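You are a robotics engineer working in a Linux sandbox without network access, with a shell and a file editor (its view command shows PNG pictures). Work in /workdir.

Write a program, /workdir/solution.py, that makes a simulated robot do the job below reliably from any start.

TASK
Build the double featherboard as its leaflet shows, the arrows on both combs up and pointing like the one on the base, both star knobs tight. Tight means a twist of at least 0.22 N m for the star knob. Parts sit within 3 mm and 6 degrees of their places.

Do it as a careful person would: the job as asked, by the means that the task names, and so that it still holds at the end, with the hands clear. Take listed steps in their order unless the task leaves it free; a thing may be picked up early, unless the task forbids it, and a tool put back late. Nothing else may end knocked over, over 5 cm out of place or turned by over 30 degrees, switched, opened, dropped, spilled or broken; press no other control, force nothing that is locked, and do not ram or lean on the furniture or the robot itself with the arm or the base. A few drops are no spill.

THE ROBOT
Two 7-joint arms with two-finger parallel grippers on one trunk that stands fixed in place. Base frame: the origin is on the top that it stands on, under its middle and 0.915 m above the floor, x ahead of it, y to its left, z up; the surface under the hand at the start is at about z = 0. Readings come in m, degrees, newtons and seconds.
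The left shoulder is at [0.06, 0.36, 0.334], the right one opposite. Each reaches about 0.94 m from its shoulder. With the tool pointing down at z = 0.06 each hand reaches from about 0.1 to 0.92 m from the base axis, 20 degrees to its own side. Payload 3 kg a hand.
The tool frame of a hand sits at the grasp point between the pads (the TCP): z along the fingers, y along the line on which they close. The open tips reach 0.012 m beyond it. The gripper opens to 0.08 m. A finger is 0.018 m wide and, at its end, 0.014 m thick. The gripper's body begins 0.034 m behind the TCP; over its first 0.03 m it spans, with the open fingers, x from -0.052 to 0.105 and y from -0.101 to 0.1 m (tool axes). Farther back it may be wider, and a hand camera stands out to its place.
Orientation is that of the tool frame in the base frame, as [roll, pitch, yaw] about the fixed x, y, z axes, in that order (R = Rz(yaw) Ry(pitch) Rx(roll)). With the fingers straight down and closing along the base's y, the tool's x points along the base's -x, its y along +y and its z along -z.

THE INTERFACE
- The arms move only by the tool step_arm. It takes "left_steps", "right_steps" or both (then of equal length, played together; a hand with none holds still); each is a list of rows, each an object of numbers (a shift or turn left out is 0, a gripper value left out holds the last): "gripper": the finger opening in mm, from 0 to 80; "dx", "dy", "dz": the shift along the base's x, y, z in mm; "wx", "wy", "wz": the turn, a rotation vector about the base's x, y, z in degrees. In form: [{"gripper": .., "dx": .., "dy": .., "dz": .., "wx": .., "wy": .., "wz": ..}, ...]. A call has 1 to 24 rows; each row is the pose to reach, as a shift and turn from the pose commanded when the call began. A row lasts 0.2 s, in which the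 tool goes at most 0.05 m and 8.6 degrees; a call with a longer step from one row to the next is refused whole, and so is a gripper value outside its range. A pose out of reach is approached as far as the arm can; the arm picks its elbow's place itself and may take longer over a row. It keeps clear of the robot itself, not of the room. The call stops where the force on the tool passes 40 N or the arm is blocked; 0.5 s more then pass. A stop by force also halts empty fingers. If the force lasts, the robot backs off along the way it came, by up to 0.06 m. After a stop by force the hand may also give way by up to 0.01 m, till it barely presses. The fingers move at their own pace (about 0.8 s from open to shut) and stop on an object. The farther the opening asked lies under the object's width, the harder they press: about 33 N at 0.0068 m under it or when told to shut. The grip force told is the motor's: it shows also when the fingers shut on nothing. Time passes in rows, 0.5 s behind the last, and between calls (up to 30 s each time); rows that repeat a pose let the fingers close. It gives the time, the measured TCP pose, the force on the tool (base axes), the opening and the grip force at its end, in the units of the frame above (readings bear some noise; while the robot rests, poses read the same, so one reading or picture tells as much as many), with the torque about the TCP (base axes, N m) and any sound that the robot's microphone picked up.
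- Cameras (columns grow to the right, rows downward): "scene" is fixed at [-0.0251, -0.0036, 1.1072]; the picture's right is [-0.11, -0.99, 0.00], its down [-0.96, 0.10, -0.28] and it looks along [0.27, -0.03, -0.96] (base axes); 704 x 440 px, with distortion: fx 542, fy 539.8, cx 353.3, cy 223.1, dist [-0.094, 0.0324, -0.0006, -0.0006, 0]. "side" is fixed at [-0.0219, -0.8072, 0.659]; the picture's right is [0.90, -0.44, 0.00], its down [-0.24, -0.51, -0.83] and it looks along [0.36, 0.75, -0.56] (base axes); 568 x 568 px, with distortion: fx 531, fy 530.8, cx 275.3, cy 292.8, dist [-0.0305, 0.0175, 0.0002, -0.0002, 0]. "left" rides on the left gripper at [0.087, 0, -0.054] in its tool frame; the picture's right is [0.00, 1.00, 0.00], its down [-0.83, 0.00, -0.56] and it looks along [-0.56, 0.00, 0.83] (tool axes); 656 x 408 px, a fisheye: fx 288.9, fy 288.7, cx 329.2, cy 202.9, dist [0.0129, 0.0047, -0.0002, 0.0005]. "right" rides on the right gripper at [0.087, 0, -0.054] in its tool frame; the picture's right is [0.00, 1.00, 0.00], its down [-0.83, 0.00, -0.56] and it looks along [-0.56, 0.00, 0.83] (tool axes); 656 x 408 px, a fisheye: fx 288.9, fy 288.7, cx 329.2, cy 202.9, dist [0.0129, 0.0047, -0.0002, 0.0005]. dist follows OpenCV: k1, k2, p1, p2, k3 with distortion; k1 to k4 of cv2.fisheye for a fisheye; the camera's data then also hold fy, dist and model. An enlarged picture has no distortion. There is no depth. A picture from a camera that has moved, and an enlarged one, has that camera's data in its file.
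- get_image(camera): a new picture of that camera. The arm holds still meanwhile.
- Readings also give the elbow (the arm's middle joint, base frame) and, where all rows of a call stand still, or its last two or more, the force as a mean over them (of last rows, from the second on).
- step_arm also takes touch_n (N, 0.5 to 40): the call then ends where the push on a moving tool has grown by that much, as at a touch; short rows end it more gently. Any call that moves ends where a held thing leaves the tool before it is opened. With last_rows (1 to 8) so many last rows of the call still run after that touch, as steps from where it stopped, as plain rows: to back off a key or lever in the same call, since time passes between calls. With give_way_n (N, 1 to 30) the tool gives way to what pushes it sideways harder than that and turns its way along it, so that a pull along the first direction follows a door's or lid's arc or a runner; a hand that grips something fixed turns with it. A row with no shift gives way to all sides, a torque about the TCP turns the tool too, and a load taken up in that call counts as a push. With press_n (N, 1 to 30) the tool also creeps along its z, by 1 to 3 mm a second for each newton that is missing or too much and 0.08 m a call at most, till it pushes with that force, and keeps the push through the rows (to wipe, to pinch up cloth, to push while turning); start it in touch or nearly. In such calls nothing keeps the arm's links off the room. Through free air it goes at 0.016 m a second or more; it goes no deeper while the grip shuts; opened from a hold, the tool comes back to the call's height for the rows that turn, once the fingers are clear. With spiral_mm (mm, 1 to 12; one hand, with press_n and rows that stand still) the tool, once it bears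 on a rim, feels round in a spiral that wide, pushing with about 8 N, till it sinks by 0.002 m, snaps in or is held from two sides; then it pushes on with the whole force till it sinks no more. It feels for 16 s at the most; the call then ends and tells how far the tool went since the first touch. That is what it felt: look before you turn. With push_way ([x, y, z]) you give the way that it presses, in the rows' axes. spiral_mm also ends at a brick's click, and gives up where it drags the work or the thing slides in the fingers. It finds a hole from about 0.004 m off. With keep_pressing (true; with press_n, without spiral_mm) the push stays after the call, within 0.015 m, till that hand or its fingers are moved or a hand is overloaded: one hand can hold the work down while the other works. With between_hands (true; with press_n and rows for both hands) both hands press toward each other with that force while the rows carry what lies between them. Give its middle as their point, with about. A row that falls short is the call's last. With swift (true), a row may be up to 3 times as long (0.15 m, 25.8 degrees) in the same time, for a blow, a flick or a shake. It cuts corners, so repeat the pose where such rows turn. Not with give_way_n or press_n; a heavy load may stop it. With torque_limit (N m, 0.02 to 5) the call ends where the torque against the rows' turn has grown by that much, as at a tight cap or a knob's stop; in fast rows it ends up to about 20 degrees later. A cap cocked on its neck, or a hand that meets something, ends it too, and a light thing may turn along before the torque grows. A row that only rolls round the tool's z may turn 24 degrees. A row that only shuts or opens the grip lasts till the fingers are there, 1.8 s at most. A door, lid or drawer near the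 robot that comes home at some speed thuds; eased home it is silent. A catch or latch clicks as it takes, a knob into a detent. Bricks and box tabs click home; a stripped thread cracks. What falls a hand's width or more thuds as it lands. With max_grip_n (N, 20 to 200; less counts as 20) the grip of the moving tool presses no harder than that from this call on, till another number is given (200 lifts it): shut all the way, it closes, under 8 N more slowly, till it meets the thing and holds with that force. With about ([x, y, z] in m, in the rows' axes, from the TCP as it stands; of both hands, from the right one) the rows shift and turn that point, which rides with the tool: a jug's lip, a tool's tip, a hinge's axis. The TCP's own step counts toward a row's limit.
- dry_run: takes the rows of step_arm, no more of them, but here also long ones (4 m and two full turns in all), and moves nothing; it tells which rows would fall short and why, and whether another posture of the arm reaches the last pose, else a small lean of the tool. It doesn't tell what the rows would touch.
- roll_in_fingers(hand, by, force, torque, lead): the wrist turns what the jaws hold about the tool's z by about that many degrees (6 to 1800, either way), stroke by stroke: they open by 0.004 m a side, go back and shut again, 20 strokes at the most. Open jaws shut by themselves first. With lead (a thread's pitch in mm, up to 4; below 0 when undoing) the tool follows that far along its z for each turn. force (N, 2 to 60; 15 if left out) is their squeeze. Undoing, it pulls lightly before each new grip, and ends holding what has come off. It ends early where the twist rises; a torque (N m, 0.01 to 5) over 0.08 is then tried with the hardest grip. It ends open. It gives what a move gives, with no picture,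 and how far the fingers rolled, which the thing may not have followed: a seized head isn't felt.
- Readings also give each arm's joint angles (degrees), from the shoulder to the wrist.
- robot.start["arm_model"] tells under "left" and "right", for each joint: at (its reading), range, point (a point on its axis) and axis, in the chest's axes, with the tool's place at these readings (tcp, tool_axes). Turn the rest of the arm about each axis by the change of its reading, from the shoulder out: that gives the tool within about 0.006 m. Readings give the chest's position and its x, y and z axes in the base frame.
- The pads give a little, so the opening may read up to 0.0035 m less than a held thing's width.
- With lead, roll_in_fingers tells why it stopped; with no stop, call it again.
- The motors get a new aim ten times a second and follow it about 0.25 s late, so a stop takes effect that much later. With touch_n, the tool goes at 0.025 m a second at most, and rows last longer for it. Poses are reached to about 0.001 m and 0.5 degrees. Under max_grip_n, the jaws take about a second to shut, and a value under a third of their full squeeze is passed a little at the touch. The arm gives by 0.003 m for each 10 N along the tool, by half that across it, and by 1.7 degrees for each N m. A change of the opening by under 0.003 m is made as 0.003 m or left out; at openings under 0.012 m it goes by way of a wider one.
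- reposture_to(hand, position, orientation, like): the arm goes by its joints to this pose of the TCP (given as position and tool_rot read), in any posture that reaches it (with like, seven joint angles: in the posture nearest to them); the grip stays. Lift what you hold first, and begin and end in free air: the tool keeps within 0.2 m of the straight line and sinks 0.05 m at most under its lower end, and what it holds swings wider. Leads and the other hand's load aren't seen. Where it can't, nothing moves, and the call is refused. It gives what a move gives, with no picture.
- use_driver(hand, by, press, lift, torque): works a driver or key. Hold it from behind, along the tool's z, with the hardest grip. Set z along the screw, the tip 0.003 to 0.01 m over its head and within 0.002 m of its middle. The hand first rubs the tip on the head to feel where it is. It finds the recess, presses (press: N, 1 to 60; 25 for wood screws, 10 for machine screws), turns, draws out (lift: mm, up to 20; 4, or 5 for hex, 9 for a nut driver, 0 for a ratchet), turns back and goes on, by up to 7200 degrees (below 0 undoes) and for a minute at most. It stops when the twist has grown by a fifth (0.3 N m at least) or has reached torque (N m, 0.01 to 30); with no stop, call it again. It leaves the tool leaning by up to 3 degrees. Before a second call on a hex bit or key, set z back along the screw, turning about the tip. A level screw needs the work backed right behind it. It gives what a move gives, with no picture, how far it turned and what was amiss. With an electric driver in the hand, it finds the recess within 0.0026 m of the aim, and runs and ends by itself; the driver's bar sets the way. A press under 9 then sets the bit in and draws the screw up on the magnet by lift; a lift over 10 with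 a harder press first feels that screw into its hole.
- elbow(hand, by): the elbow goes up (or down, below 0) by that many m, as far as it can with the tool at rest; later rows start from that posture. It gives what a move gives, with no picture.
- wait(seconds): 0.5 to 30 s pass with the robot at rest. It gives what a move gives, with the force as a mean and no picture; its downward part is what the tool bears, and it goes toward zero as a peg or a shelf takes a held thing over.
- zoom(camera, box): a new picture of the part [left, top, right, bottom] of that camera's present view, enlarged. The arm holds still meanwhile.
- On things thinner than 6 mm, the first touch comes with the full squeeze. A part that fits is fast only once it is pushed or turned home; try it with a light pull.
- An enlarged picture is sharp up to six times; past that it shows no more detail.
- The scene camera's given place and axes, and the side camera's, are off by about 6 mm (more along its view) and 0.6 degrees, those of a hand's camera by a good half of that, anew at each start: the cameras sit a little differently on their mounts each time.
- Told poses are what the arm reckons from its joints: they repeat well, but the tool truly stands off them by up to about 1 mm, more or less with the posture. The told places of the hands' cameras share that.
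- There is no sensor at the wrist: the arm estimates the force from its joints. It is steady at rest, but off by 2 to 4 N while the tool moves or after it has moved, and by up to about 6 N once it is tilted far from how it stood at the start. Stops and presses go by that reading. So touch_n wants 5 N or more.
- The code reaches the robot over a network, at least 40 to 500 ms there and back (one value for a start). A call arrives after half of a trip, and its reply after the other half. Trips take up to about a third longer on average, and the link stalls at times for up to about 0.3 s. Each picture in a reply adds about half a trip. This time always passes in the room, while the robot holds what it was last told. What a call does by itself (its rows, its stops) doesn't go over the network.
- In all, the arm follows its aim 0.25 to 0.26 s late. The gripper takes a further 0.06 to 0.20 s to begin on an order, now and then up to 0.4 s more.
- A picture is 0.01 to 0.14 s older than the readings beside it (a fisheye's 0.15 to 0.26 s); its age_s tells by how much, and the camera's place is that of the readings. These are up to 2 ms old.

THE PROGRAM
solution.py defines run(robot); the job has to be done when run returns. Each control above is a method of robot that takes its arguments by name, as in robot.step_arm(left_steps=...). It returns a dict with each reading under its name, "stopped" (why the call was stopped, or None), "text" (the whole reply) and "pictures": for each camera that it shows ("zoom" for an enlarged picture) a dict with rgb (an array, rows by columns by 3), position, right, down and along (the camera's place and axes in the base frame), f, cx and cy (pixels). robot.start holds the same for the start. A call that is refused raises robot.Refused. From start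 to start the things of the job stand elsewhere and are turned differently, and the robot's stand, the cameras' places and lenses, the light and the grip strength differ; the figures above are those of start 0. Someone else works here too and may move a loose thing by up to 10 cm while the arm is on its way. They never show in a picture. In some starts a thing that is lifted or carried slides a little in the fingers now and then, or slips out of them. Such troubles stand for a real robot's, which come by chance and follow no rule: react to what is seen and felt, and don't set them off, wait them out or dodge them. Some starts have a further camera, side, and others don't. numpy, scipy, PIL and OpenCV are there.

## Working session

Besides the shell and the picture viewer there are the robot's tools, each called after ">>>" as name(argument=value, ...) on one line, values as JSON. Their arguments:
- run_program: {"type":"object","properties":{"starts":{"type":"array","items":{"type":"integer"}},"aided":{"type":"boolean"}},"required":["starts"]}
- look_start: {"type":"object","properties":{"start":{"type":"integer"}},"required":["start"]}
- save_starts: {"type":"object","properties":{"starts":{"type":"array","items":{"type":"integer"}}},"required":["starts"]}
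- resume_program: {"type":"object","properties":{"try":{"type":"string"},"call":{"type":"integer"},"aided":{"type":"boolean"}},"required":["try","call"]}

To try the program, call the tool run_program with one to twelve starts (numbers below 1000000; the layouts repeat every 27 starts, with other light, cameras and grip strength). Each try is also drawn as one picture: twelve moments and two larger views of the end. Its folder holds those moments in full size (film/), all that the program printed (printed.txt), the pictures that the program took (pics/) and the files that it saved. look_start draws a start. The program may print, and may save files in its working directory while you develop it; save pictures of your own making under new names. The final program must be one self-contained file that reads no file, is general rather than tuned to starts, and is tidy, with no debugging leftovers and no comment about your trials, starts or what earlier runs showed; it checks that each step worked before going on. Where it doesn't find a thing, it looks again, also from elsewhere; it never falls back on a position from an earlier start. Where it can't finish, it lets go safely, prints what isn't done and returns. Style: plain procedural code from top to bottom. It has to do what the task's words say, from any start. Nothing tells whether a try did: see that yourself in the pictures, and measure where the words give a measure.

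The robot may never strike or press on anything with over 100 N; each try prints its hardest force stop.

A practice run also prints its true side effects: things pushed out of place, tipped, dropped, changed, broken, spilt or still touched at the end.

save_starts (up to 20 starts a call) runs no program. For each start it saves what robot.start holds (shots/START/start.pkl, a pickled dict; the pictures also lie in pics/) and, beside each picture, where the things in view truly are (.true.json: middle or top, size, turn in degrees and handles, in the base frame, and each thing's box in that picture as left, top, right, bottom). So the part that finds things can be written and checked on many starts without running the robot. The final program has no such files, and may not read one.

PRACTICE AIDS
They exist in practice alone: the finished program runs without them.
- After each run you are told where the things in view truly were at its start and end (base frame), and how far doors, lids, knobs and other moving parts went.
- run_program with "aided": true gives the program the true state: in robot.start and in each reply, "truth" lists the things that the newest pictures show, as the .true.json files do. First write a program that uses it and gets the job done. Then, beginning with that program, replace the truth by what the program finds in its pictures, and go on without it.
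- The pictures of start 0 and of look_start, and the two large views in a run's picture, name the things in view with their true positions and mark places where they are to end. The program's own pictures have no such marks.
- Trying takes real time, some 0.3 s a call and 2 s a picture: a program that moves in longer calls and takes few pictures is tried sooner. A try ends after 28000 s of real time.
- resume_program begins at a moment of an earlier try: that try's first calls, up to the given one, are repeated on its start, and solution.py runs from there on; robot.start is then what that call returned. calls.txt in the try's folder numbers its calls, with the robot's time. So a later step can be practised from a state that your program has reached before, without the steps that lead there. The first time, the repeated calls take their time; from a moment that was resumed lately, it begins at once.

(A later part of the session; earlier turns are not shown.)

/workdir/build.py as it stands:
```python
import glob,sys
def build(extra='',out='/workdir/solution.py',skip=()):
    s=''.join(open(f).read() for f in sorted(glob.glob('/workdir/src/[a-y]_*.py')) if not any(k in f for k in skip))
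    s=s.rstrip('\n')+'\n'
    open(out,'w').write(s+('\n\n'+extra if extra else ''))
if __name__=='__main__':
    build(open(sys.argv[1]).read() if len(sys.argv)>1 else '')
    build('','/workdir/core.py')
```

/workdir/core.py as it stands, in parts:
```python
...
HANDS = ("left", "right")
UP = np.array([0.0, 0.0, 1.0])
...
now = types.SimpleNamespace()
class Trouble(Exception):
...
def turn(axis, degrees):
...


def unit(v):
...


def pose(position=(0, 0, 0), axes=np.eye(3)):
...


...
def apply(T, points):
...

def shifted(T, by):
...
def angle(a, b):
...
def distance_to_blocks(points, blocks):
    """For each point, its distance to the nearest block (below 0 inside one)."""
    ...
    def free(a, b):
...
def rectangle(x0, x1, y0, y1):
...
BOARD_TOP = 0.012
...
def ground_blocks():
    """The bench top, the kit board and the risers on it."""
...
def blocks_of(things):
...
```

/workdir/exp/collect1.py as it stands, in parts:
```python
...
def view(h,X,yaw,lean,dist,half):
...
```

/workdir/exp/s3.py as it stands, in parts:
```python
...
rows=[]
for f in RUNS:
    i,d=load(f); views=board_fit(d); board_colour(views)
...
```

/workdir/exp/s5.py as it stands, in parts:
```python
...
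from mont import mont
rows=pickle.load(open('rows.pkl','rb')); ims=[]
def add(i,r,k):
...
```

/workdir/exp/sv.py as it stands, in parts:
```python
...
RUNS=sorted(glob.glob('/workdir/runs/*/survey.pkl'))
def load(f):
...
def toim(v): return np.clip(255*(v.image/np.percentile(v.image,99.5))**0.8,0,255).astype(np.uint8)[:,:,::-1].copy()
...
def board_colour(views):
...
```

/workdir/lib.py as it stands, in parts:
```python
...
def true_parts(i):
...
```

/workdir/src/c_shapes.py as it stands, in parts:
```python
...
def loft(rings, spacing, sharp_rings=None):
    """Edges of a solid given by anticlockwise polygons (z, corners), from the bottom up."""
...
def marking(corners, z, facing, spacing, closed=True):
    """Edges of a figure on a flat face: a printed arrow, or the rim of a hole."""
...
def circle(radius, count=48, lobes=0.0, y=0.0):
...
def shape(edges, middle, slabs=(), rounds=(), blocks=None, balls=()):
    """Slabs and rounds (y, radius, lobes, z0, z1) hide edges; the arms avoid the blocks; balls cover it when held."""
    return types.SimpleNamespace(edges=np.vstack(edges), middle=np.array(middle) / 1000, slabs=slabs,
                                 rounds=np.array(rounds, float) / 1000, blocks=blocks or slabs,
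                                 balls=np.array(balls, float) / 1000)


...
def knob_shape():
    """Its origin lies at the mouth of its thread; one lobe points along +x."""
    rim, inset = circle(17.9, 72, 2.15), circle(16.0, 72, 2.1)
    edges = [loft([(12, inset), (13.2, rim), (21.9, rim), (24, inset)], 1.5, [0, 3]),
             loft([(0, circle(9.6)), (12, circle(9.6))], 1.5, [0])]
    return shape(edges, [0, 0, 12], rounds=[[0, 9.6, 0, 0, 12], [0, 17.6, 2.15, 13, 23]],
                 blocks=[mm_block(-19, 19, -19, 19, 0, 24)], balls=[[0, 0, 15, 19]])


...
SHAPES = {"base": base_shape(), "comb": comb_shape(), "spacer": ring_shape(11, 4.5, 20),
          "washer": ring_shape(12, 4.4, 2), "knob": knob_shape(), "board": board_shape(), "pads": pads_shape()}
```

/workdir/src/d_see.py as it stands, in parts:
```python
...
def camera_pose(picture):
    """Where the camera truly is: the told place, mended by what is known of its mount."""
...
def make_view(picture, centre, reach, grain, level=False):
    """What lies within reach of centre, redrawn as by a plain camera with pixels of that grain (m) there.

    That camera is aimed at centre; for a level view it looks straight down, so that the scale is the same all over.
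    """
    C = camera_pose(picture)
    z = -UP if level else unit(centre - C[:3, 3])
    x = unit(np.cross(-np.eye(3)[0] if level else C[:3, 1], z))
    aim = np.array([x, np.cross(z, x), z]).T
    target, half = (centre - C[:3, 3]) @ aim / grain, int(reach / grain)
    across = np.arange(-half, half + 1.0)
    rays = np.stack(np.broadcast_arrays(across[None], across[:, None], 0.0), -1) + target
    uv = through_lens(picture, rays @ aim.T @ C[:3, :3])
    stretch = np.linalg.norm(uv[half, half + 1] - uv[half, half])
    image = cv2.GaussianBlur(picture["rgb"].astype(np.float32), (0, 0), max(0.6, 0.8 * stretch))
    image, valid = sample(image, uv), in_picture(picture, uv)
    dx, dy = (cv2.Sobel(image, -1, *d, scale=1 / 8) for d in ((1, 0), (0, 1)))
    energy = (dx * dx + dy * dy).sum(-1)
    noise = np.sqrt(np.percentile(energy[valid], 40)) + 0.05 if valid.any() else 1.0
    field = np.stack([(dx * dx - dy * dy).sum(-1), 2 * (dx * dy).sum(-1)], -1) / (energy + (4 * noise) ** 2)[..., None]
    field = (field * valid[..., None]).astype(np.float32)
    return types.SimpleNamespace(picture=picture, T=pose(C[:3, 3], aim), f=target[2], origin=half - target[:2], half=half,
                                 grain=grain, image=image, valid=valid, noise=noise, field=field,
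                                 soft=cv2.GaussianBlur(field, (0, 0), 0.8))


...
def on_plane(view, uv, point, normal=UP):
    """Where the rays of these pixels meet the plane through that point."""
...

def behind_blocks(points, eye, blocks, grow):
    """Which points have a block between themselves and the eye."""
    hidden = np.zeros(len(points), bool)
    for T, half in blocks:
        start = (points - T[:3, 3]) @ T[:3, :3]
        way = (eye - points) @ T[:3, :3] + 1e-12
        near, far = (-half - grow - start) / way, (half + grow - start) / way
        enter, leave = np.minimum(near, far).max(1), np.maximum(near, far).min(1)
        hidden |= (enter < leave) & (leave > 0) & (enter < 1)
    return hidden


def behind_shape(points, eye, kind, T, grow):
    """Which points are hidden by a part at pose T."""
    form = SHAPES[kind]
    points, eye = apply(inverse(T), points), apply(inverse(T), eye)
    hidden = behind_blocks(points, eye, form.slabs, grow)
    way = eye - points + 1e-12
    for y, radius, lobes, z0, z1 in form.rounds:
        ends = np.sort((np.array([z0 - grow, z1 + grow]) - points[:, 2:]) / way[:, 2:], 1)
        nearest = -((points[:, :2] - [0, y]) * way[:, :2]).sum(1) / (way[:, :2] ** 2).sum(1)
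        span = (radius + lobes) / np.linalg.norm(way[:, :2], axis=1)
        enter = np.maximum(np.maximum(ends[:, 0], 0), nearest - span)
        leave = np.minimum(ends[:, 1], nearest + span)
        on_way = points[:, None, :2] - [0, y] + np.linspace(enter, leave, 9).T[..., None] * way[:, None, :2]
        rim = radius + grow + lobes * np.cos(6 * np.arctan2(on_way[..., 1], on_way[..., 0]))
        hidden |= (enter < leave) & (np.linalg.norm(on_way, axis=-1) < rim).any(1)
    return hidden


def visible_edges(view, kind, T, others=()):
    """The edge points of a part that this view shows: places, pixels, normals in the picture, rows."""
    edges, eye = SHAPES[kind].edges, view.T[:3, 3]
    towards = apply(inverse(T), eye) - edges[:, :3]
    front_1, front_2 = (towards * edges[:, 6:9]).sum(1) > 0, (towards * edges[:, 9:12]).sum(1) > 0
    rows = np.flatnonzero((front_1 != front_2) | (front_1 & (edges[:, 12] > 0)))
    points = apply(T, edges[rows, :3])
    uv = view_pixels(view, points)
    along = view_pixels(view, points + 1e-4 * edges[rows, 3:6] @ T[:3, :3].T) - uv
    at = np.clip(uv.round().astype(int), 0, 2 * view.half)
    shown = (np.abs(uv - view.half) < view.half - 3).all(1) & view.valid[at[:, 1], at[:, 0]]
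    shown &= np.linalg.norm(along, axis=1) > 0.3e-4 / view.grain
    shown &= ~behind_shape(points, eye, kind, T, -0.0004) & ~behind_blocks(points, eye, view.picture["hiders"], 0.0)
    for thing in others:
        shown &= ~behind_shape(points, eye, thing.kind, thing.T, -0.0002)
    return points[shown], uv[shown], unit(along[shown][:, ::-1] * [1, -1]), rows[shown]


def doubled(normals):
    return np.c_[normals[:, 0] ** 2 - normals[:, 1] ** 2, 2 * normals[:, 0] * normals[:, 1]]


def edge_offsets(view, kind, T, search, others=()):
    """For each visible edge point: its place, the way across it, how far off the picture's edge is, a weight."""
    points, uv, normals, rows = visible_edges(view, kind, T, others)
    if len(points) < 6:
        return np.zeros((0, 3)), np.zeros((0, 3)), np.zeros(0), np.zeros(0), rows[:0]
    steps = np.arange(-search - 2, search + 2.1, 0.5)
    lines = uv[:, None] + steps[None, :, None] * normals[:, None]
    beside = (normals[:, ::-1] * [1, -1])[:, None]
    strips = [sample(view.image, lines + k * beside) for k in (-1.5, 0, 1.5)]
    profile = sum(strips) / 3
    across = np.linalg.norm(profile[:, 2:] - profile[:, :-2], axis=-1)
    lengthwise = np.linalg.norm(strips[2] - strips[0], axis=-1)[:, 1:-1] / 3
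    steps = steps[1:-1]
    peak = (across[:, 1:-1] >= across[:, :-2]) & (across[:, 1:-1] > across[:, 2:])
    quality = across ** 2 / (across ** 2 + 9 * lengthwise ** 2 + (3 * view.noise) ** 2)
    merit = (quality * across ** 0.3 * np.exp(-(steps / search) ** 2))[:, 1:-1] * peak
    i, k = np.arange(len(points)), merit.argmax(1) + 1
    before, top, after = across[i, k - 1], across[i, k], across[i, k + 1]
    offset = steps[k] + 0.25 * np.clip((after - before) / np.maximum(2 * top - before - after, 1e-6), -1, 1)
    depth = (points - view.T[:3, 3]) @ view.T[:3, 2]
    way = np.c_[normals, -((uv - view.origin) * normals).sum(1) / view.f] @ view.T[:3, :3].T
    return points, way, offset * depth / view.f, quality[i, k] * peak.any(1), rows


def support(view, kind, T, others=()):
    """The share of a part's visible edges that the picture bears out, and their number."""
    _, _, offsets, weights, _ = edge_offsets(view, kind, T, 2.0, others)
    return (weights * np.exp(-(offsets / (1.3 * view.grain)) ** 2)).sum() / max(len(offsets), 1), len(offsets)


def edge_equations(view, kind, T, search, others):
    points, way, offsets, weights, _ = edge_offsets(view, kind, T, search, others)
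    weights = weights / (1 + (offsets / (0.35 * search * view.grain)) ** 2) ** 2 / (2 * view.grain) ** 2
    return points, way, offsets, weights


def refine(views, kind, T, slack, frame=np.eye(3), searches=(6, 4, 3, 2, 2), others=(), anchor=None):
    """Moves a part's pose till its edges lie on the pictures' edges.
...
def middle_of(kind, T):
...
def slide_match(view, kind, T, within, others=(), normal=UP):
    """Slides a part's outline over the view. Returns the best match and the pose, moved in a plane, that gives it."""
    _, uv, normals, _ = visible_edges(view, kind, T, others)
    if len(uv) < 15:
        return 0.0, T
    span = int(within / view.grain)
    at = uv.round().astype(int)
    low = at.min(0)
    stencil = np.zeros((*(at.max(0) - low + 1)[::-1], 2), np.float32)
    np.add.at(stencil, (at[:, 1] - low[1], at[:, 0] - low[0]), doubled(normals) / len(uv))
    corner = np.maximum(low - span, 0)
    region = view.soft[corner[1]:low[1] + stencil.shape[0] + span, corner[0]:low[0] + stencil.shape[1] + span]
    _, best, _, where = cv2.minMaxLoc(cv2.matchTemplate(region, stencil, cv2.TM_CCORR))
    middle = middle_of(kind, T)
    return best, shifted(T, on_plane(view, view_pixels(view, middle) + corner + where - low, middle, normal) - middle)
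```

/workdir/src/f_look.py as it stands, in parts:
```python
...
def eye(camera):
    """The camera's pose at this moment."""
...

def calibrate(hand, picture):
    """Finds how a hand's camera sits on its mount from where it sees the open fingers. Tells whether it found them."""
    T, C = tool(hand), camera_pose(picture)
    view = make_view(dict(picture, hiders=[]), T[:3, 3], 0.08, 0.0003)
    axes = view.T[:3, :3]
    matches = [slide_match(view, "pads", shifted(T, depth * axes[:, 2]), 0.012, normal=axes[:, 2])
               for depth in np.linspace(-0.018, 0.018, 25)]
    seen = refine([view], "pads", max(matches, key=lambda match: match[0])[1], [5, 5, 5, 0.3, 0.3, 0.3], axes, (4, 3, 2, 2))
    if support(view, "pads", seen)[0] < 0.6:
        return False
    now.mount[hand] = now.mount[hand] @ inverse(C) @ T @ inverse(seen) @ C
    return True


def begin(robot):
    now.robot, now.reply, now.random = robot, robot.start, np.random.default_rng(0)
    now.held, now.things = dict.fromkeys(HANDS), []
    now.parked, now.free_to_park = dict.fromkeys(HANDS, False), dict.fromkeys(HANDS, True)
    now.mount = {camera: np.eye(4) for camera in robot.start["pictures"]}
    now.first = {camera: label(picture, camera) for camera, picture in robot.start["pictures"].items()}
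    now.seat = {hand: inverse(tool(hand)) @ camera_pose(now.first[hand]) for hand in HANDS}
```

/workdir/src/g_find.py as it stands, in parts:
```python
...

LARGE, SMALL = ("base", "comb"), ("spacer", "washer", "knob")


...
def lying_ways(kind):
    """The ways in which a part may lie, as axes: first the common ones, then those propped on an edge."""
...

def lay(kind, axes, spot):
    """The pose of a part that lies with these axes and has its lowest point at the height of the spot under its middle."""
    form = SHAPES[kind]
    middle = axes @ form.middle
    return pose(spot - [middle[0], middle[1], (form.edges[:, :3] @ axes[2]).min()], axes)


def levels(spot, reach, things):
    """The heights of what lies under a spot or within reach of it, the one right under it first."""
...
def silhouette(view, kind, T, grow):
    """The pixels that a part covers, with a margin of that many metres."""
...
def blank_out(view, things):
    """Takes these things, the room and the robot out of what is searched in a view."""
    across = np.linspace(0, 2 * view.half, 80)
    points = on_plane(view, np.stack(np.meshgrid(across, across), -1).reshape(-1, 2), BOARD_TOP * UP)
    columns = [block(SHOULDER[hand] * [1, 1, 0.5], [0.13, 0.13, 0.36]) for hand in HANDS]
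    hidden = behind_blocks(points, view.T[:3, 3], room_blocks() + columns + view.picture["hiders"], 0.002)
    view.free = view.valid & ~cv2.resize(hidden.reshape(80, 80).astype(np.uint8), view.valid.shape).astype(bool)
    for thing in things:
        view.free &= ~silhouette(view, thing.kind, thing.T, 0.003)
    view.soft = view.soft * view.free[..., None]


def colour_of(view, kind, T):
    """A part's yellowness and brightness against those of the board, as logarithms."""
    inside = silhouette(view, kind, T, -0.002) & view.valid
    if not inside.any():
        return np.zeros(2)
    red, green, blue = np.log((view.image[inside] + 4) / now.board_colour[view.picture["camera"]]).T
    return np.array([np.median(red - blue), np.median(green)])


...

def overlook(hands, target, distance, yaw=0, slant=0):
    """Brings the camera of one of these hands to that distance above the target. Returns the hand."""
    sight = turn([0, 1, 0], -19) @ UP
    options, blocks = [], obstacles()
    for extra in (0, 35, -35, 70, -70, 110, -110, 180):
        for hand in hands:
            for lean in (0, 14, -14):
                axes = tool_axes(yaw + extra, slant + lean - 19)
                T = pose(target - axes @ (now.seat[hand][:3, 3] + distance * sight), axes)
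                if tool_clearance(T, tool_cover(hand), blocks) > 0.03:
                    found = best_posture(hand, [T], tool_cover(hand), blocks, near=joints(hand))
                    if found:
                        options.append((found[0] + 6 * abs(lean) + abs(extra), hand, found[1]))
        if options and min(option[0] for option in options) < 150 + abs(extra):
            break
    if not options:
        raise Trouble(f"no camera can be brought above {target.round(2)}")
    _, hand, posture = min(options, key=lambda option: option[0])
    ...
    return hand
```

View /workdir/viz/a.png

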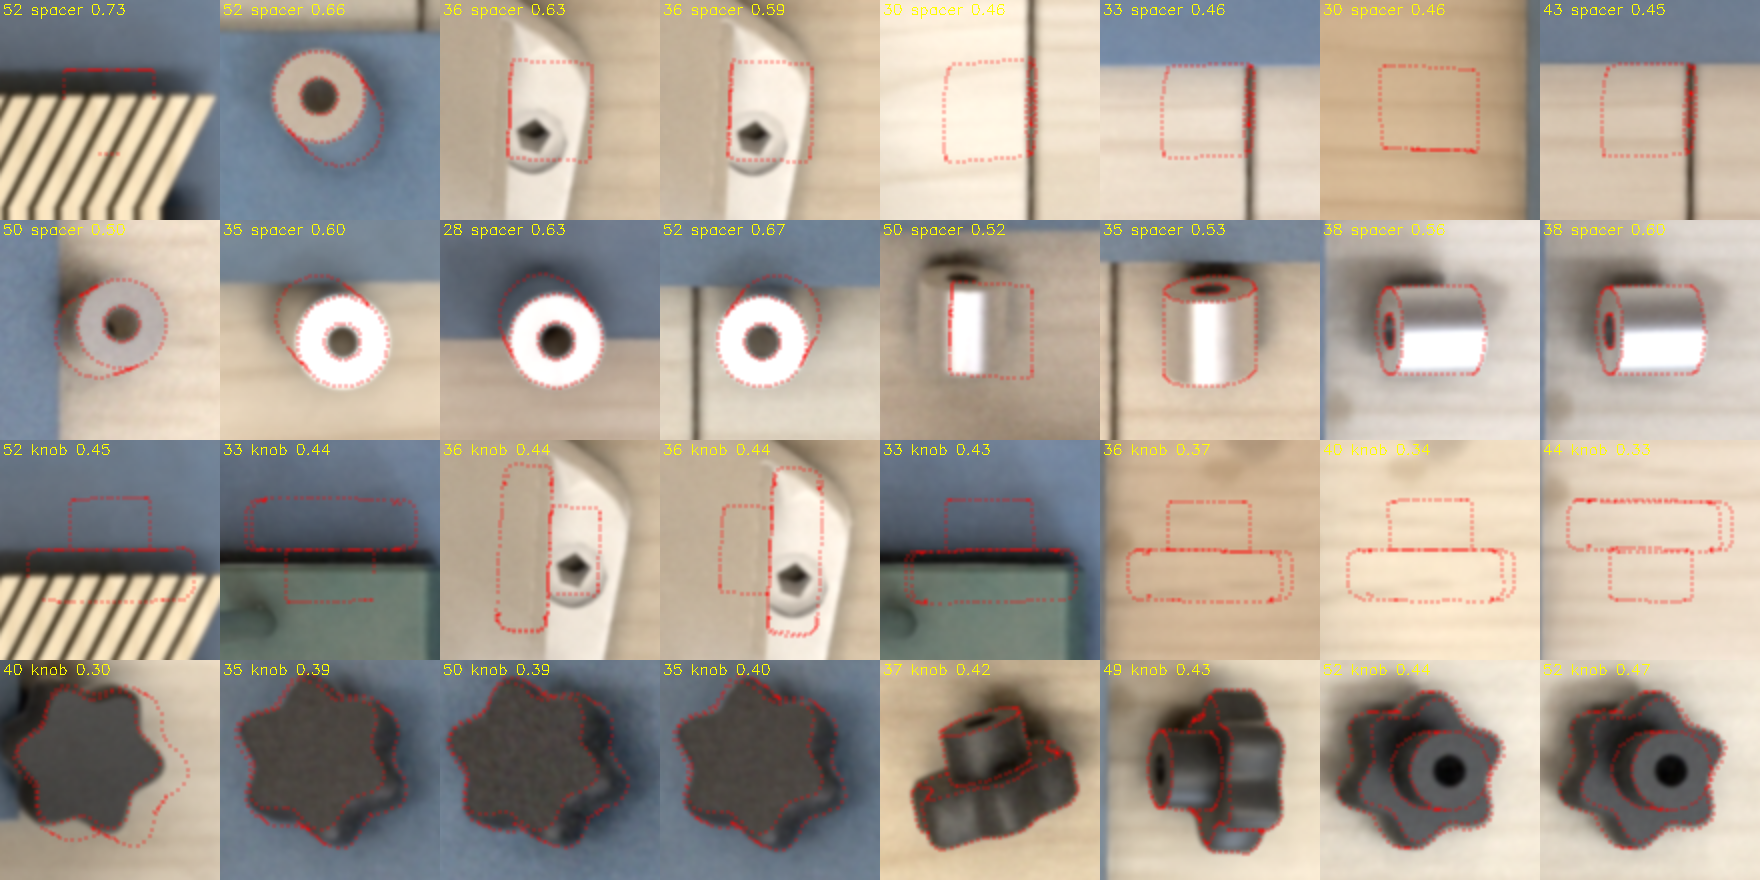

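```bash
cd /workdir && python3 - <<'EOF'
s=open('src/d_see.py').read()
a=s.index('def behind_blocks'); b=s.index('def behind_shape')
s=s[:a]+'''def behind_blocks(points, eye, blocks, grow):
    """Which points have a block between themselves and the eye."""
    if not len(blocks):
        return np.zeros(len(points), bool)
    T, half = (np.array(column) for column in zip(*blocks))
    start, half = (points - T[:, None, :3, 3]) @ T[:, :3, :3], half[:, None] + grow
    way = (eye - points) @ T[:, :3, :3] + 1e-12
    near, far = (-half - start) / way, (half - start) / way
    enter, leave = np.minimum(near, far).max(-1), np.maximum(near, far).min(-1)
    return ((enter < leave) & (leave > 0) & (enter < 1)).any(0)


'''+s[b:]
a=s.index('    shown &= ~behind_shape(points, eye, kind'); b=s.index('def doubled')
s=s[:a]+'''    shown &= ~behind_shape(points, eye, kind, T, -0.0004)
    shown = np.flatnonzero(shown)
    shown = shown[np.unique(at[shown] // 3 @ [1, 9999], return_index=True)[1]]
    whole = len(shown)
    shown = shown[~behind_blocks(points[shown], eye, in_the_way(view.picture["hiders"], eye, T, kind), 0.0)]
    for thing in others:
        if in_the_way(blocks_of([thing]), eye, T, kind):
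            shown = shown[~behind_shape(points[shown], eye, thing.kind, thing.T, -0.0002)]
    return points[shown], uv[shown], unit(along[shown][:, ::-1] * [1, -1]), len(shown) / max(whole, 1)


def in_the_way(blocks, eye, T, kind):
    """Those of the blocks that may stand between the eye and a part."""
    middle = middle_of(kind, T)
    return blocks if behind_blocks(middle[None], eye, blocks, SHAPES[kind].radius)[0] else []


'''+s[b:]
s=s.replace('''places, pixels, normals in the picture, rows."""''','''places, pixels, normals in the picture, the share not hidden."""''')
s=s.replace('''    points, uv, normals, rows = visible_edges(view, kind, T, others)
    if len(points) < 6:
        return np.zeros((0, 3)), np.zeros((0, 3)), np.zeros(0), np.zeros(0), rows[:0]''','''    points, uv, normals, share = visible_edges(view, kind, T, others)
    if len(points) < 6:
        return np.zeros((0, 3)), np.zeros((0, 3)), np.zeros(0), np.zeros(0), 0.0''')
s=s.replace("quality[i, k] * peak.any(1), rows","quality[i, k] * peak.any(1), share")
s=s.replace("+ (3 * view.noise) ** 2)\n    merit","+ (3 * view.noise) ** 2 + (0.012 * profile[:, 1:-1, 1]) ** 2)\n    merit")
a=s.index('def support('); b=s.index('def edge_equations')
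s=s[:a]+'''def support(view, kind, T, others=()):
    """How well the picture bears out a part's edges, from 0 to 1, going by the direction in which it does so least."""
    _, ways, offsets, weights, share = edge_offsets(view, kind, T, 2.0, others)
    if len(offsets) < 20:
        return 0.0
    ways = unit(ways @ view.T[:3, :2]) @ circle(1, 12)[:6].T
    borne = (weights * np.exp(-(offsets / (1.3 * view.grain)) ** 2)) @ ways ** 2 / (ways ** 2).sum(0)
    return borne.min() * min(1.0, share / 0.35)


'''+s[b:]
s=s.replace('''    _, uv, normals, _ = visible_edges(view, kind, T, others)
    if len(uv) < 15:''','''    _, uv, normals, share = visible_edges(view, kind, T, others)
    if len(uv) < 15 or share < 0.2:''')
open('src/d_see.py','w').write(s)
s=open('src/c_shapes.py').read()
s=s.replace('''    return types.SimpleNamespace(edges=np.vstack(edges), middle=np.array(middle) / 1000, slabs=slabs,
                                 rounds=np.array(rounds, float) / 1000, blocks=blocks or slabs,
                                 balls=np.array(balls, float) / 1000)''','''    edges, middle = np.vstack(edges), np.array(middle) / 1000
    return types.SimpleNamespace(edges=edges, middle=middle, radius=np.linalg.norm(edges[:, :3] - middle, axis=1).max(),
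                                 slabs=slabs, rounds=np.array(rounds, float) / 1000, blocks=blocks or slabs,
                                 balls=np.array(balls, float) / 1000)''')
s=s.replace("loft([(0, circle(9.6)), (12, circle(9.6))], 1.5, [0])]","loft([(0, circle(9.6)), (12, circle(9.6))], 1.5, [0]), marking(circle(4.0, 24), 0, -1, 1.5)]")
open('src/c_shapes.py','w').write(s)
import re
for f in ('src/f_look.py','src/g_find.py'):
    s=open(f).read(); s=re.sub(r'(support\([^()]*\))\[0\]',r'\1',s); open(f,'w').write(s)
EOF
python3 build.py; cd exp; sed -i 's/^for f in RUNS:/for f in RUNS[int(sys.argv[1])::2]:/; s/rows.pkl/rows%s.pkl'"'"'%sys.argv[1]+'"'"'/' s3.py; tail -1 s3.py; sed -i "s/^rows=pickle.load(open('rows.pkl','rb'))/rows=sum((pickle.load(open(f'rows{k}.pkl','rb')) for k in (0,1)),[])/" s4.py s5.py; export OMP_NUM_THREADS=1 OPENBLAS_NUM_THREADS=1; time (python3 s3.py 0 & python3 s3.py 1; wait); python3 s4.py; python3 s5.py
```

```text
pickle.dump(rows,open('rows%s.pkl'%sys.argv[1]+'','wb'))
spacer 0 23
   as spacer support [0.41 0.62 0.73 0.94] yel [0.21 0.38 0.56] bri [0.27 0.69 1.27] err [1.4  2.51 3.47]
   as washer support [0.39 0.57 0.64 0.72] yel [0.21 0.38 0.57] bri [0.3  0.69 1.28] err [ 5.48  8.49 11.95]
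   as knob support [0.14 0.15 0.16 0.19] yel [-0.03  0.09  0.41] bri [-0.18  0.08  0.73] err [1.56 3.38 4.19]
spacer 1 9
   as spacer support [0.42 0.45 0.58 0.68] yel [0.37 0.41 0.46] bri [0.36 0.53 0.69] err [1.39 2.14 4.1 ]
   as washer support [0.08 0.12 0.15 0.2 ] yel [0.31 0.37 0.43] bri [0.36 0.94 1.27] err [7.12 7.93 8.03]
   as knob support [0.13 0.16 0.22 0.34] yel [0.47 0.51 0.53] bri [0.22 0.53 0.99] err [ 8.52 10.91 13.19]
washer 0 29
   as spacer support [0.42 0.49 0.56 0.62] yel [1.28 1.72 1.79] bri [0.2  0.45 1.1 ] err [1.89 2.45 3.3 ]
   as washer support [0.64 0.76 0.88 0.97] yel [1.29 1.72 1.79] bri [0.2  0.45 1.1 ] err [1.24 1.94 3.12]
   as knob support [0.11 0.14 0.18 0.22] yel [0.97 1.06 1.35] bri [0.15 0.32 0.58] err [5.28 7.6  8.22]
knob 0 38
   as spacer support [0.16 0.18 0.21 0.32] yel [0.29 0.35 0.52] bri [-0.83 -0.53  0.75] err [ 8.83 27.1  40.35]
   as washer support [0.06 0.1  0.12 0.19] yel [0.25 0.35 0.4 ] bri [-0.85 -0.58 -0.15] err [ 8.22 13.04 15.75]
   as knob support [0.33 0.38 0.54 0.73] yel [0.3  0.35 0.42] bri [-0.83 -0.59 -0.15] err [1.11 2.52 6.78]
knob 1 7
   as spacer support [0.21 0.24 0.3  0.43] yel [0.31 0.43 0.53] bri [-0.76 -0.3   0.72] err [ 9.88 29.36 36.58]
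   as washer support [0.12 0.15 0.19 0.27] yel [0.3  0.5  0.51] bri [-1.05 -0.9  -0.18] err [ 3.16 11.32 12.96]
   as knob support [0.45 0.46 0.49 0.52] yel [0.31 0.39 0.43] bri [-0.85 -0.75 -0.29] err [1.96 2.09 2.13]
false spacer 196 [[0.64, 0.56, 0.49], [0.46, 0.54, 0.68], [0.45, 0.54, 0.61], [0.43, 0.53, 0.72], [0.43, 0.5, 0.69]]
false washer 196 [[0.24, 0.55, 0.37], [0.22, 0.25, 0.76], [0.21, 0.54, 0.42], [0.2, 0.25, 0.77], [0.2, 0.31, 0.1]]
false knob 196 [[0.32, 0.54, 0.67], [0.29, 0.52, 0.71], [0.24, 0.51, 0.51], [0.24, 0.52, 0.78], [0.23, 0.54, 0.72]]
real	2m14.804s
user	3m56.659s
sys	0m1.238s
```

View /workdir/viz/a.png

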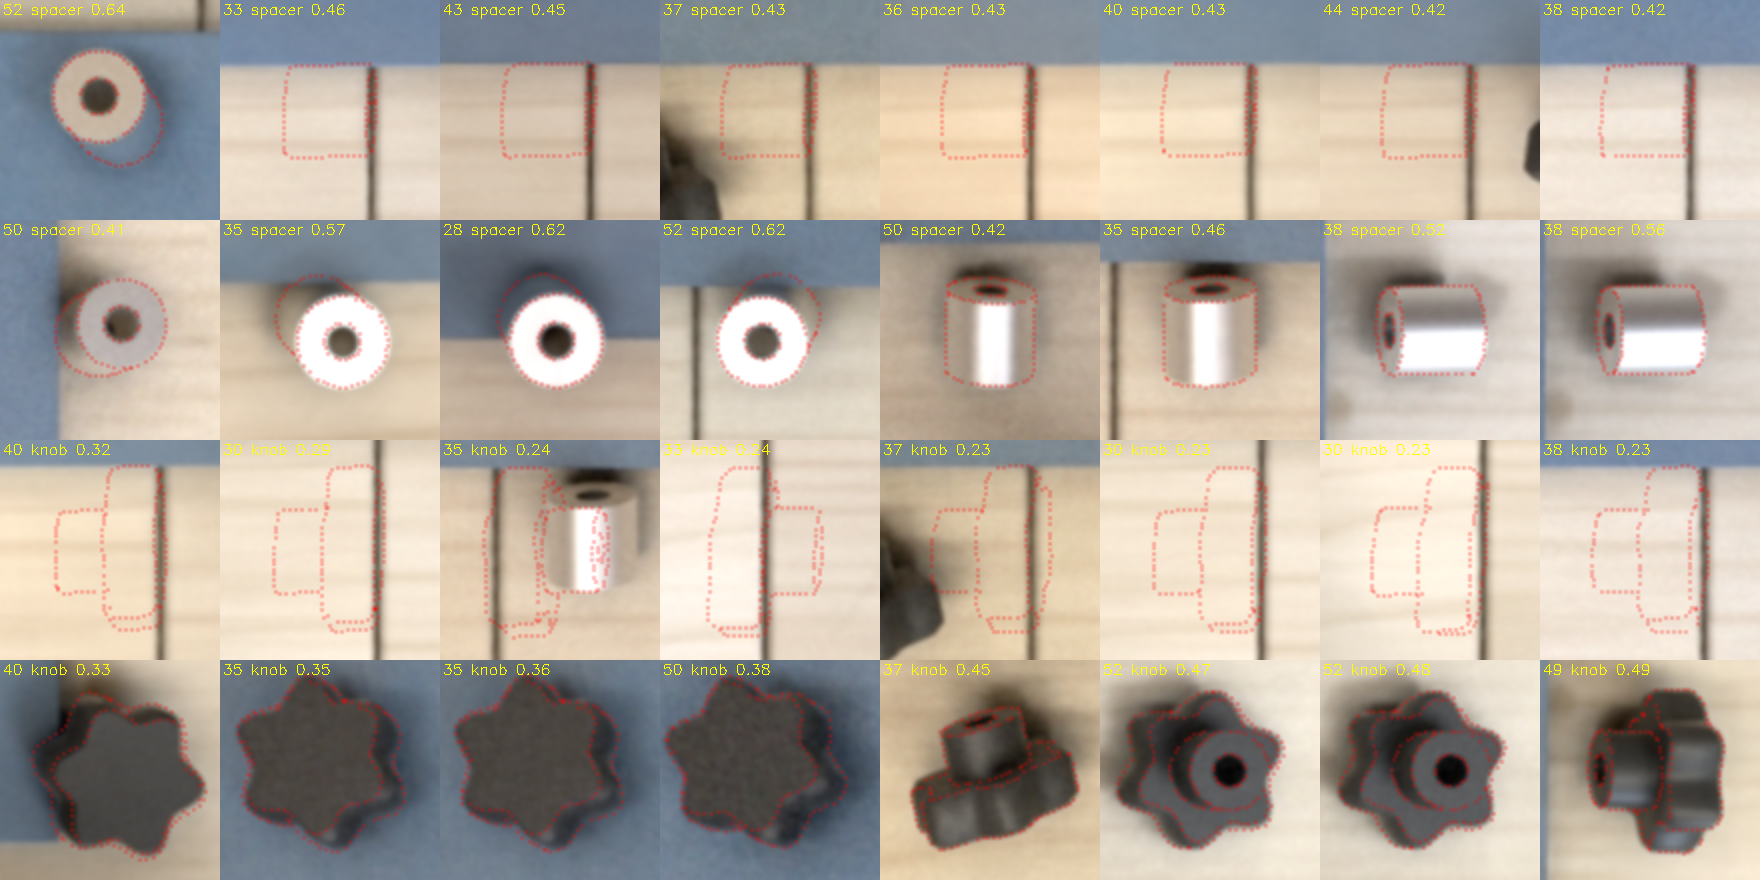

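```bash
cd /workdir && python3 - <<'EOF'
s=open('src/g_find.py').read()
head=s[:s.index('def colour_of')]
over=s[s.index('def overlook'):]
head=head.replace('''LARGE, SMALL = ("base", "comb"), ("spacer", "washer", "knob")
''','''LARGE, SMALL = ("comb", "base"), ("washer", "knob", "spacer")
COUNT = {"base": 1, "comb": 2, "spacer": 2, "washer": 2, "knob": 2}
FAIR = {"base": 0.3, "comb": 0.4, "spacer": 0.33, "washer": 0.4, "knob": 0.27}


def add_thing(kind, T, merit, place=None):
    """Notes a part on the bench; one that is fitted has its place on the base."""
    now.things.append(types.SimpleNamespace(kind=kind, T=T, merit=merit, place=place))
    return now.things[-1]


def forget(thing):
    now.things = others_than(thing)


def others_than(thing):
    return [other_thing for other_thing in now.things if other_thing is not thing]


def loose(*kinds):
    return [thing for thing in now.things if thing.kind in kinds and thing.place is None]


def missing(kind):
    return COUNT[kind] - sum(thing.kind == kind for thing in now.things + [held for held in now.held.values() if held])
''')
mid='''def has_its_colour(view, kind, T):
    """Against the board's blue a washer is yellow, a knob dark, and a spacer neither, with lights and shades."""
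    inside = silhouette(view, kind, T, -0.002) & view.valid
    if kind in LARGE or not inside.any():
        return inside.any()
    red, green, blue = np.log((view.image[inside] + 4) / now.board_colour[view.picture["camera"]]).T
    yellow, (dark, middling, light) = np.median(red - blue) > 0.9, np.percentile(green, [3, 50, 97])
    return {"washer": yellow, "knob": not yellow and middling < 0.15,
            "spacer": not yellow and light > 0.15 and light - dark > 0.22}[kind]


def busy_spots(view):
    """Pixels round which edges run in all directions, as on a small thing; the busiest first."""
    width, strength = 0.01 / view.grain, np.linalg.norm(view.soft, axis=-1)
    busy = (cv2.GaussianBlur(strength ** 2, (0, 0), width)
            - np.linalg.norm(cv2.GaussianBlur(view.soft * strength[..., None], (0, 0), width), axis=-1))
    rows, columns = np.nonzero((busy == ndimage.maximum_filter(busy, int(3 * width))) & (busy > 0.02) & view.free)
    return np.c_[columns, rows][np.argsort(-busy[rows, columns])]


def best_fit(view, kind, guesses, within, slack, others, count=4):
    """Slides each guess over the view and fits the best few. Returns the best support and its pose."""
    matches = sorted((slide_match(view, kind, T, within, others) for T in guesses), key=lambda match: -match[0])
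    fits = [refine([view], kind, T, slack, searches=(8, 5, 4, 3, 2, 2), others=others) for _, T in matches[:count]]
    return max(((support(view, kind, T, others) * has_its_colour(view, kind, T), T) for T in fits), key=lambda fit: fit[0])


def identify(view, kind, uv, within, others, ways):
    """The best support and pose for a small part that lies in one of these ways near that pixel."""
    heights = levels(on_plane(view, uv, 0.02 * UP), 0.018, others)
    guesses = [lay(kind, axes, np.r_[on_plane(view, uv, (z + 0.01) * UP)[:2], z]) for z in heights for axes in ways]
    return best_fit(view, kind, guesses, within, [8, 8, 1.5, 6, 6, 12], others)


def find_small(view, centre, reach, thorough):
    """Notes the small parts in a view that are not yet known."""
    blank_out(view, now.things)
    for uv in busy_spots(view):
        if np.abs(on_plane(view, uv, 0.02 * UP) - centre)[:2].max() > reach or not view.free[uv[1], uv[0]]:
            continue
        near = view.image[max(uv[1] - 40, 0):uv[1] + 40, max(uv[0] - 40, 0):uv[0] + 40, 1]
        has_dark = np.percentile(near, 8) < now.board_colour[view.picture["camera"]][1]
        fits = [(*identify(view, kind, uv, 0.025, now.things, sum(WAYS[kind][:1 + thorough], [])), kind)
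                for kind in SMALL if kind != "knob" or has_dark]
        merit, T, kind = max(fits, key=lambda fit: fit[0] - FAIR[fit[2]])
        if merit > FAIR[kind] and all(np.linalg.norm(middle_of(kind, T) - middle_of(thing.kind, thing.T)) > 0.015
                                      for thing in now.things):
            blank_out(view, [add_thing(kind, T, merit)])


def fit_large(camera, kind, T, others):
    """The best support and pose for a comb or the base that lies about as at T, in a closer view."""
    middle = middle_of(kind, T)
    view = view_of(camera, middle, 0.125)
    spins = [pose(middle) @ pose(axes=turn(UP, yaw)) @ pose(-middle) @ T for yaw in (0, -3, 3)]
    guesses = [shifted(spun, dz * UP) for spun in spins for dz in ((0,) if kind == "base" else (0, -0.008, 0.008))]
    return best_fit(view, kind, guesses, 0.015, [8, 8, 0.2, 0.1, 0.1, 5] if kind == "base" else [8, 8, 8, 10, 10, 5], others, 2)


def find_large(overview, centre, reach, thorough):
    """Notes the combs and the base, as far as they are missing."""
    for kind in LARGE:
        for _ in range(missing(kind) + 1):
            if missing(kind) <= 0:
                break
            blank_out(overview, now.things)
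            spot = np.r_[centre[:2], BOARD_TOP + 0.004 * (kind == "comb")]
            match, T = max((slide_match(overview, kind, lay(kind, axes, spot), reach) for axes in sum(WAYS[kind][:1 + thorough], [])),
                           key=lambda fit: fit[0])
            if match < 0.22:
                break
            merit, fitted = fit_large(overview.picture["camera"], kind, T, now.things)
            if merit > FAIR[kind]:
                add_thing(kind, fitted, merit)
            else:
                blank_out(overview, [types.SimpleNamespace(kind=kind, T=T)])


def scan(hand, centre, reach, thorough=False):
    """Looks afresh at what lies within reach of centre, from where the hand's camera is."""
    overview = make_view(photo(hand), centre, reach + 0.1, reach / 110, level=True)
    on_board = silhouette(overview, "board", now.board, -0.01) & overview.valid
    if hand not in now.board_colour:
        now.board = refine([overview], "board", now.board, [20, 20, 0.1, 0.05, 0.05, 2], searches=(12, 8, 6, 4, 3, 2))
        now.board_colour[hand] = np.median(overview.image[on_board], 0) + 4
    for thing in loose("comb", *SMALL):
        if np.abs(middle_of(thing.kind, thing.T) - centre)[:2].max() < reach - 0.02:
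            forget(thing)
    find_large(overview, centre, reach, thorough)
    for dx, dy in rectangle(-0.5, 0.5, -0.5, 0.5) * reach:
        tile = centre + [dx, dy, 0]
        picture = close_up(hand, tile, reach / 2 + 0.035)
        find_small(make_view(picture, tile, reach / 2 + 0.04, 0.0005, level=True), tile, reach / 2 + 0.005, thorough)


'''
head=head.replace('''def lay(kind''','''WAYS = {kind: lying_ways(kind) for kind in LARGE + SMALL}


def lay(kind''')
head=head.replace('''    view.free = view.valid & ~cv2.resize(hidden.reshape(80, 80).astype(np.uint8), view.valid.shape).astype(bool)
''','''    view.free &= ~cv2.resize(hidden.reshape(80, 80).astype(np.uint8), view.valid.shape).astype(bool)
''')
open('src/g_find.py','w').write(head+mid+over)
s=open('src/d_see.py').read()
s=s.replace("valid=valid, noise=noise","valid=valid, free=valid.copy(), noise=noise")
open('src/d_see.py','w').write(s)
s=open('src/f_look.py').read()
s=s.replace('''def calibrate(''','''def view_of(camera, centre, reach):
    """A view of what lies within reach of centre, about as fine as the camera's enlarged picture."""
    distance = np.linalg.norm(centre - eye(camera)[:3, 3])
    return make_view(close_up(camera, centre, reach), centre, reach, max(reach / 280, distance / 800))


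def calibrate(''')
s=s.replace("now.held, now.things = dict.fromkeys(HANDS), []","now.held, now.things, now.board_colour = dict.fromkeys(HANDS), [], {}")
open('src/f_look.py','w').write(s)
EOF
python3 build.py; cat > exp/s6.py <<'EOF'
from sv import *
def fake(d):
    def photo(h): return d['pics'][h][0][1]
    def close_up(h,c,reach):
        if reach==0.125: return photo(h)
        return min(d['pics'][h][1:],key=lambda p:np.linalg.norm(p[0]-c))[1]
    core.photo=photo; core.close_up=close_up; core.eye=lambda h: camera_pose(photo(h))
    now.held=dict.fromkeys(HANDS); now.board_colour={}
for f in RUNS[int(sys.argv[1])::2]:
    i,d=load(f); fake(d); t=time.time()
    for h in HANDS: scan(h,d['pics'][h][0][0],0.22)
    o=[]; left=list(now.things)
    for p in true_parts(i):
        c=[th for th in left if th.kind==p['kind'] and np.linalg.norm(middle_of(th.kind,th.T)[:2]-p['centre'][:2])<0.02]
        if not c: o.append('MISS '+p['kind']+str(p['centre'])); continue
        th=c[0]; left=[x for x in left if x is not th]; tilt=angle(th.T[:3,2],UP)
        e=(middle_of(th.kind,th.T)-p['centre'])*1000
        o.append(f"{p['kind'][0]}{th.merit:.2f}/{np.linalg.norm(e[:2]):.0f}/{e[2]:.0f}"+(f" TILT{tilt:.0f}vs{p['tilt']}" if abs(tilt-p['tilt'])>8 else ''))
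    print(i,round(time.time()-t),*o,['FALSE %s %.2f %s'%(x.kind,x.merit,x.T[:3,3]) for x in left])
EOF
cd exp;  export OMP_NUM_THREADS=1 OPENBLAS_NUM_THREADS=1; python3 s6.py 0 & python3 s6.py 1; wait
```

```text
30 27 s0.64/1/-0 s0.75/2/-0 w0.95/2/-0 w0.87/2/-0 c0.60/1/-4 c0.68/2/-3 k0.52/2/-0 k0.55/2/-0 b0.37/3/0 []
33 24 s0.66/2/-0 s0.78/3/-0 w0.95/2/-0 w0.83/1/-0 c0.58/3/-2 c0.58/4/-0 k0.63/2/-0 k0.51/1/-0 b0.35/3/-0 ['FALSE spacer 0.43 [ 0.35 -0.39  0.01]', 'FALSE spacer 0.35 [ 0.33 -0.08  0.02]']
36 24 s0.74/1/0 s0.72/1/0 w0.96/1/-0 w0.91/1/-0 c0.59/1/3 c0.62/1/1 k0.51/1/-0 k0.64/1/-0 b0.32/2/-0 ['FALSE spacer 0.33 [ 0.24 -0.29  0.02]']
40 26 s0.76/2/-0 s0.68/3/0 w0.91/3/0 w0.89/3/0 c0.65/3/-1 c0.55/3/-2 k0.58/3/-0 k0.78/3/-0 b0.40/2/0 []
44 18 s0.91/1/0 s0.54/4/12 w0.94/0/0 w0.87/0/-0 c0.59/1/-1 c0.54/1/-0 k0.52/1/-0 k0.56/0/-0 b0.36/1/0 ['FALSE spacer 0.38 [ 0.31 -0.34  0.02]', 'FALSE spacer 0.41 [ 0.19 -0.08  0.01]']
50 19 s0.41/2/0 s0.45/2/-0 w0.90/1/0 w0.69/1/0 c0.60/1/2 c0.61/1/2 k0.57/1/-0 k0.54/1/-0 b0.35/0/-0 ['FALSE spacer 0.38 [ 0.19 -0.15  0.01]']
28 31 s0.60/5/-12 s0.77/2/0 w0.89/0/0 w0.82/0/0 c0.59/1/-1 c0.56/1/-0 k0.55/1/-0 k0.55/0/-0 b0.36/3/-0 []
37 17 s0.67/1/0 s0.71/2/-0 w0.92/1/0 w0.78/1/0 c0.61/2/-0 c0.52/2/-3 k0.43/1/-0 k0.65/1/-0 b0.33/3/-0 ['FALSE spacer 0.42 [0.2  0.01 0.02]']
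35 26 s0.56/1/0 s0.56/2/0 w0.94/1/0 w0.77/1/0 c0.56/3/1 c0.48/4/5 k0.46/1/-0 k0.43/1/-0 MISS base[np.float64(0.287), np.float64(0.04999999999999999), 0.028] ['FALSE spacer 0.43 [ 0.2  -0.09  0.02]']
38 18 s0.52/1/0 s0.74/1/-0 w0.94/1/-0 w0.83/0/-0 c0.61/1/-1 c0.56/1/1 k0.68/1/-0 k0.49/1/-0 b0.32/0/-0 ['FALSE spacer 0.40 [ 0.29 -0.39  0.02]']
43 21 s0.77/1/-0 s0.66/1/0 w0.97/1/-0 w0.88/1/-0 c0.61/2/-4 c0.52/2/0 k0.78/2/-0 k0.61/1/-0 b0.34/2/-0 []
49 24 s0.58/1/0 s0.92/3/-0 TILT9vs0 w0.94/1/0 w0.87/2/0 c0.59/1/5 c0.59/1/1 k0.65/1/-0 k0.52/2/-0 b0.32/1/-0 []
52 23 s0.62/1/-0 s0.69/2/-0 w0.94/1/-0 w0.79/1/-0 c0.53/2/1 c0.59/2/-2 k0.46/2/-0 k0.45/1/-0 b0.37/1/-0 []
```

```bash
cd /workdir && python3 - <<'EOF'
s=open('src/g_find.py').read()
s=s.replace('''def busy_spots(view):''','''def is_at_rest(kind, T, others):
    """Whether a part at that pose touches what is under it, without reaching into it."""
    under = ground_blocks() + blocks_of(thing for thing in others if thing.kind in LARGE)
    return kind in LARGE or abs(distance_to_blocks(apply(T, SHAPES[kind].edges[::3, :3]), under).min()) < 0.0045


def busy_spots(view):''')
s=s.replace('''    fits = [refine([view], kind, T, slack, searches=(8, 5, 4, 3, 2, 2), others=others) for _, T in matches[:count]]
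''','''    matches = [T for _, T in matches[:5 * count] if is_at_rest(kind, T, others)] or guesses
    fits = [refine([view], kind, T, slack, searches=(8, 5, 4, 3, 2, 2), others=others) for T in matches[:count]]
''')
s=s.replace("* has_its_colour(view, kind, T), T) for T in fits), key","* has_its_colour(view, kind, T) * is_at_rest(kind, T, others), T)\n                for T in fits), key")
open('src/g_find.py','w').write(s)
s=open('exp/s6.py').read()
s+='''    for k,x in enumerate(left):
        h='right' if x.T[1,3]<now.board[1,3] else 'left'; c=middle_of(x.kind,x.T)
        v=make_view(core.close_up(h,c,0.1),c,0.04,0.0003,True); im=toim(v)
        for q in visible_edges(v,x.kind,x.T)[1]: cv2.circle(im,tuple(q.round().astype(int)),1,(0,0,255),-1)
        cv2.imwrite(f'/workdir/viz/f_{i}_{k}.png',im)
'''
open('exp/s6.py','w').write(s)
EOF
python3 build.py; rm -f viz/f_*; cd exp;  export OMP_NUM_THREADS=1 OPENBLAS_NUM_THREADS=1; (python3 s6.py 0 & python3 s6.py 1; wait) | cut -c1-200 | sed 's/ w0.* b0[^ ]*//'; cd ..; python3 mont.py 6 266 viz/f_*
```

```text
30 33 s0.64/1/-0 s0.75/2/-0 []
33 30 s0.66/2/-0 s0.78/3/-0 ['FALSE spacer 0.43 [ 0.35 -0.39  0.01]']
36 25 s0.74/1/0 s0.72/1/0 ['FALSE spacer 0.33 [ 0.24 -0.29  0.02]']
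40 30 s0.76/2/-0 s0.68/3/0 []
44 23 s0.91/1/0 s0.66/0/-0 ['FALSE spacer 0.38 [ 0.31 -0.34  0.02]', 'FALSE spacer 0.41 [ 0.19 -0.08  0.01]']
50 26 s0.41/2/0 s0.45/2/-0 ['FALSE spacer 0.38 [ 0.19 -0.15  0.01]']
28 27 s0.59/0/0 s0.77/2/0 []
37 18 s0.67/1/0 s0.71/2/-0 ['FALSE spacer 0.42 [0.2  0.01 0.02]']
35 33 s0.56/1/0 s0.56/2/0 w0.94/1/0 w0.77/1/0 c0.56/3/1 c0.48/4/5 k0.46/1/-0 k0.43/1/-0 MISS base[np.float64(0.287), np.float64(0.04999999999999999), 0.028] ['FALSE spacer 0.43 [ 0.2  -0.09  0.02]']
38 25 s0.52/1/0 s0.74/1/-0 ['FALSE spacer 0.40 [ 0.29 -0.39  0.02]']
43 28 s0.77/1/-0 s0.66/1/0 []
49 26 s0.58/1/0 s0.92/3/-0 TILT9vs0 []
52 25 s0.62/1/-0 s0.69/2/-0 []
```

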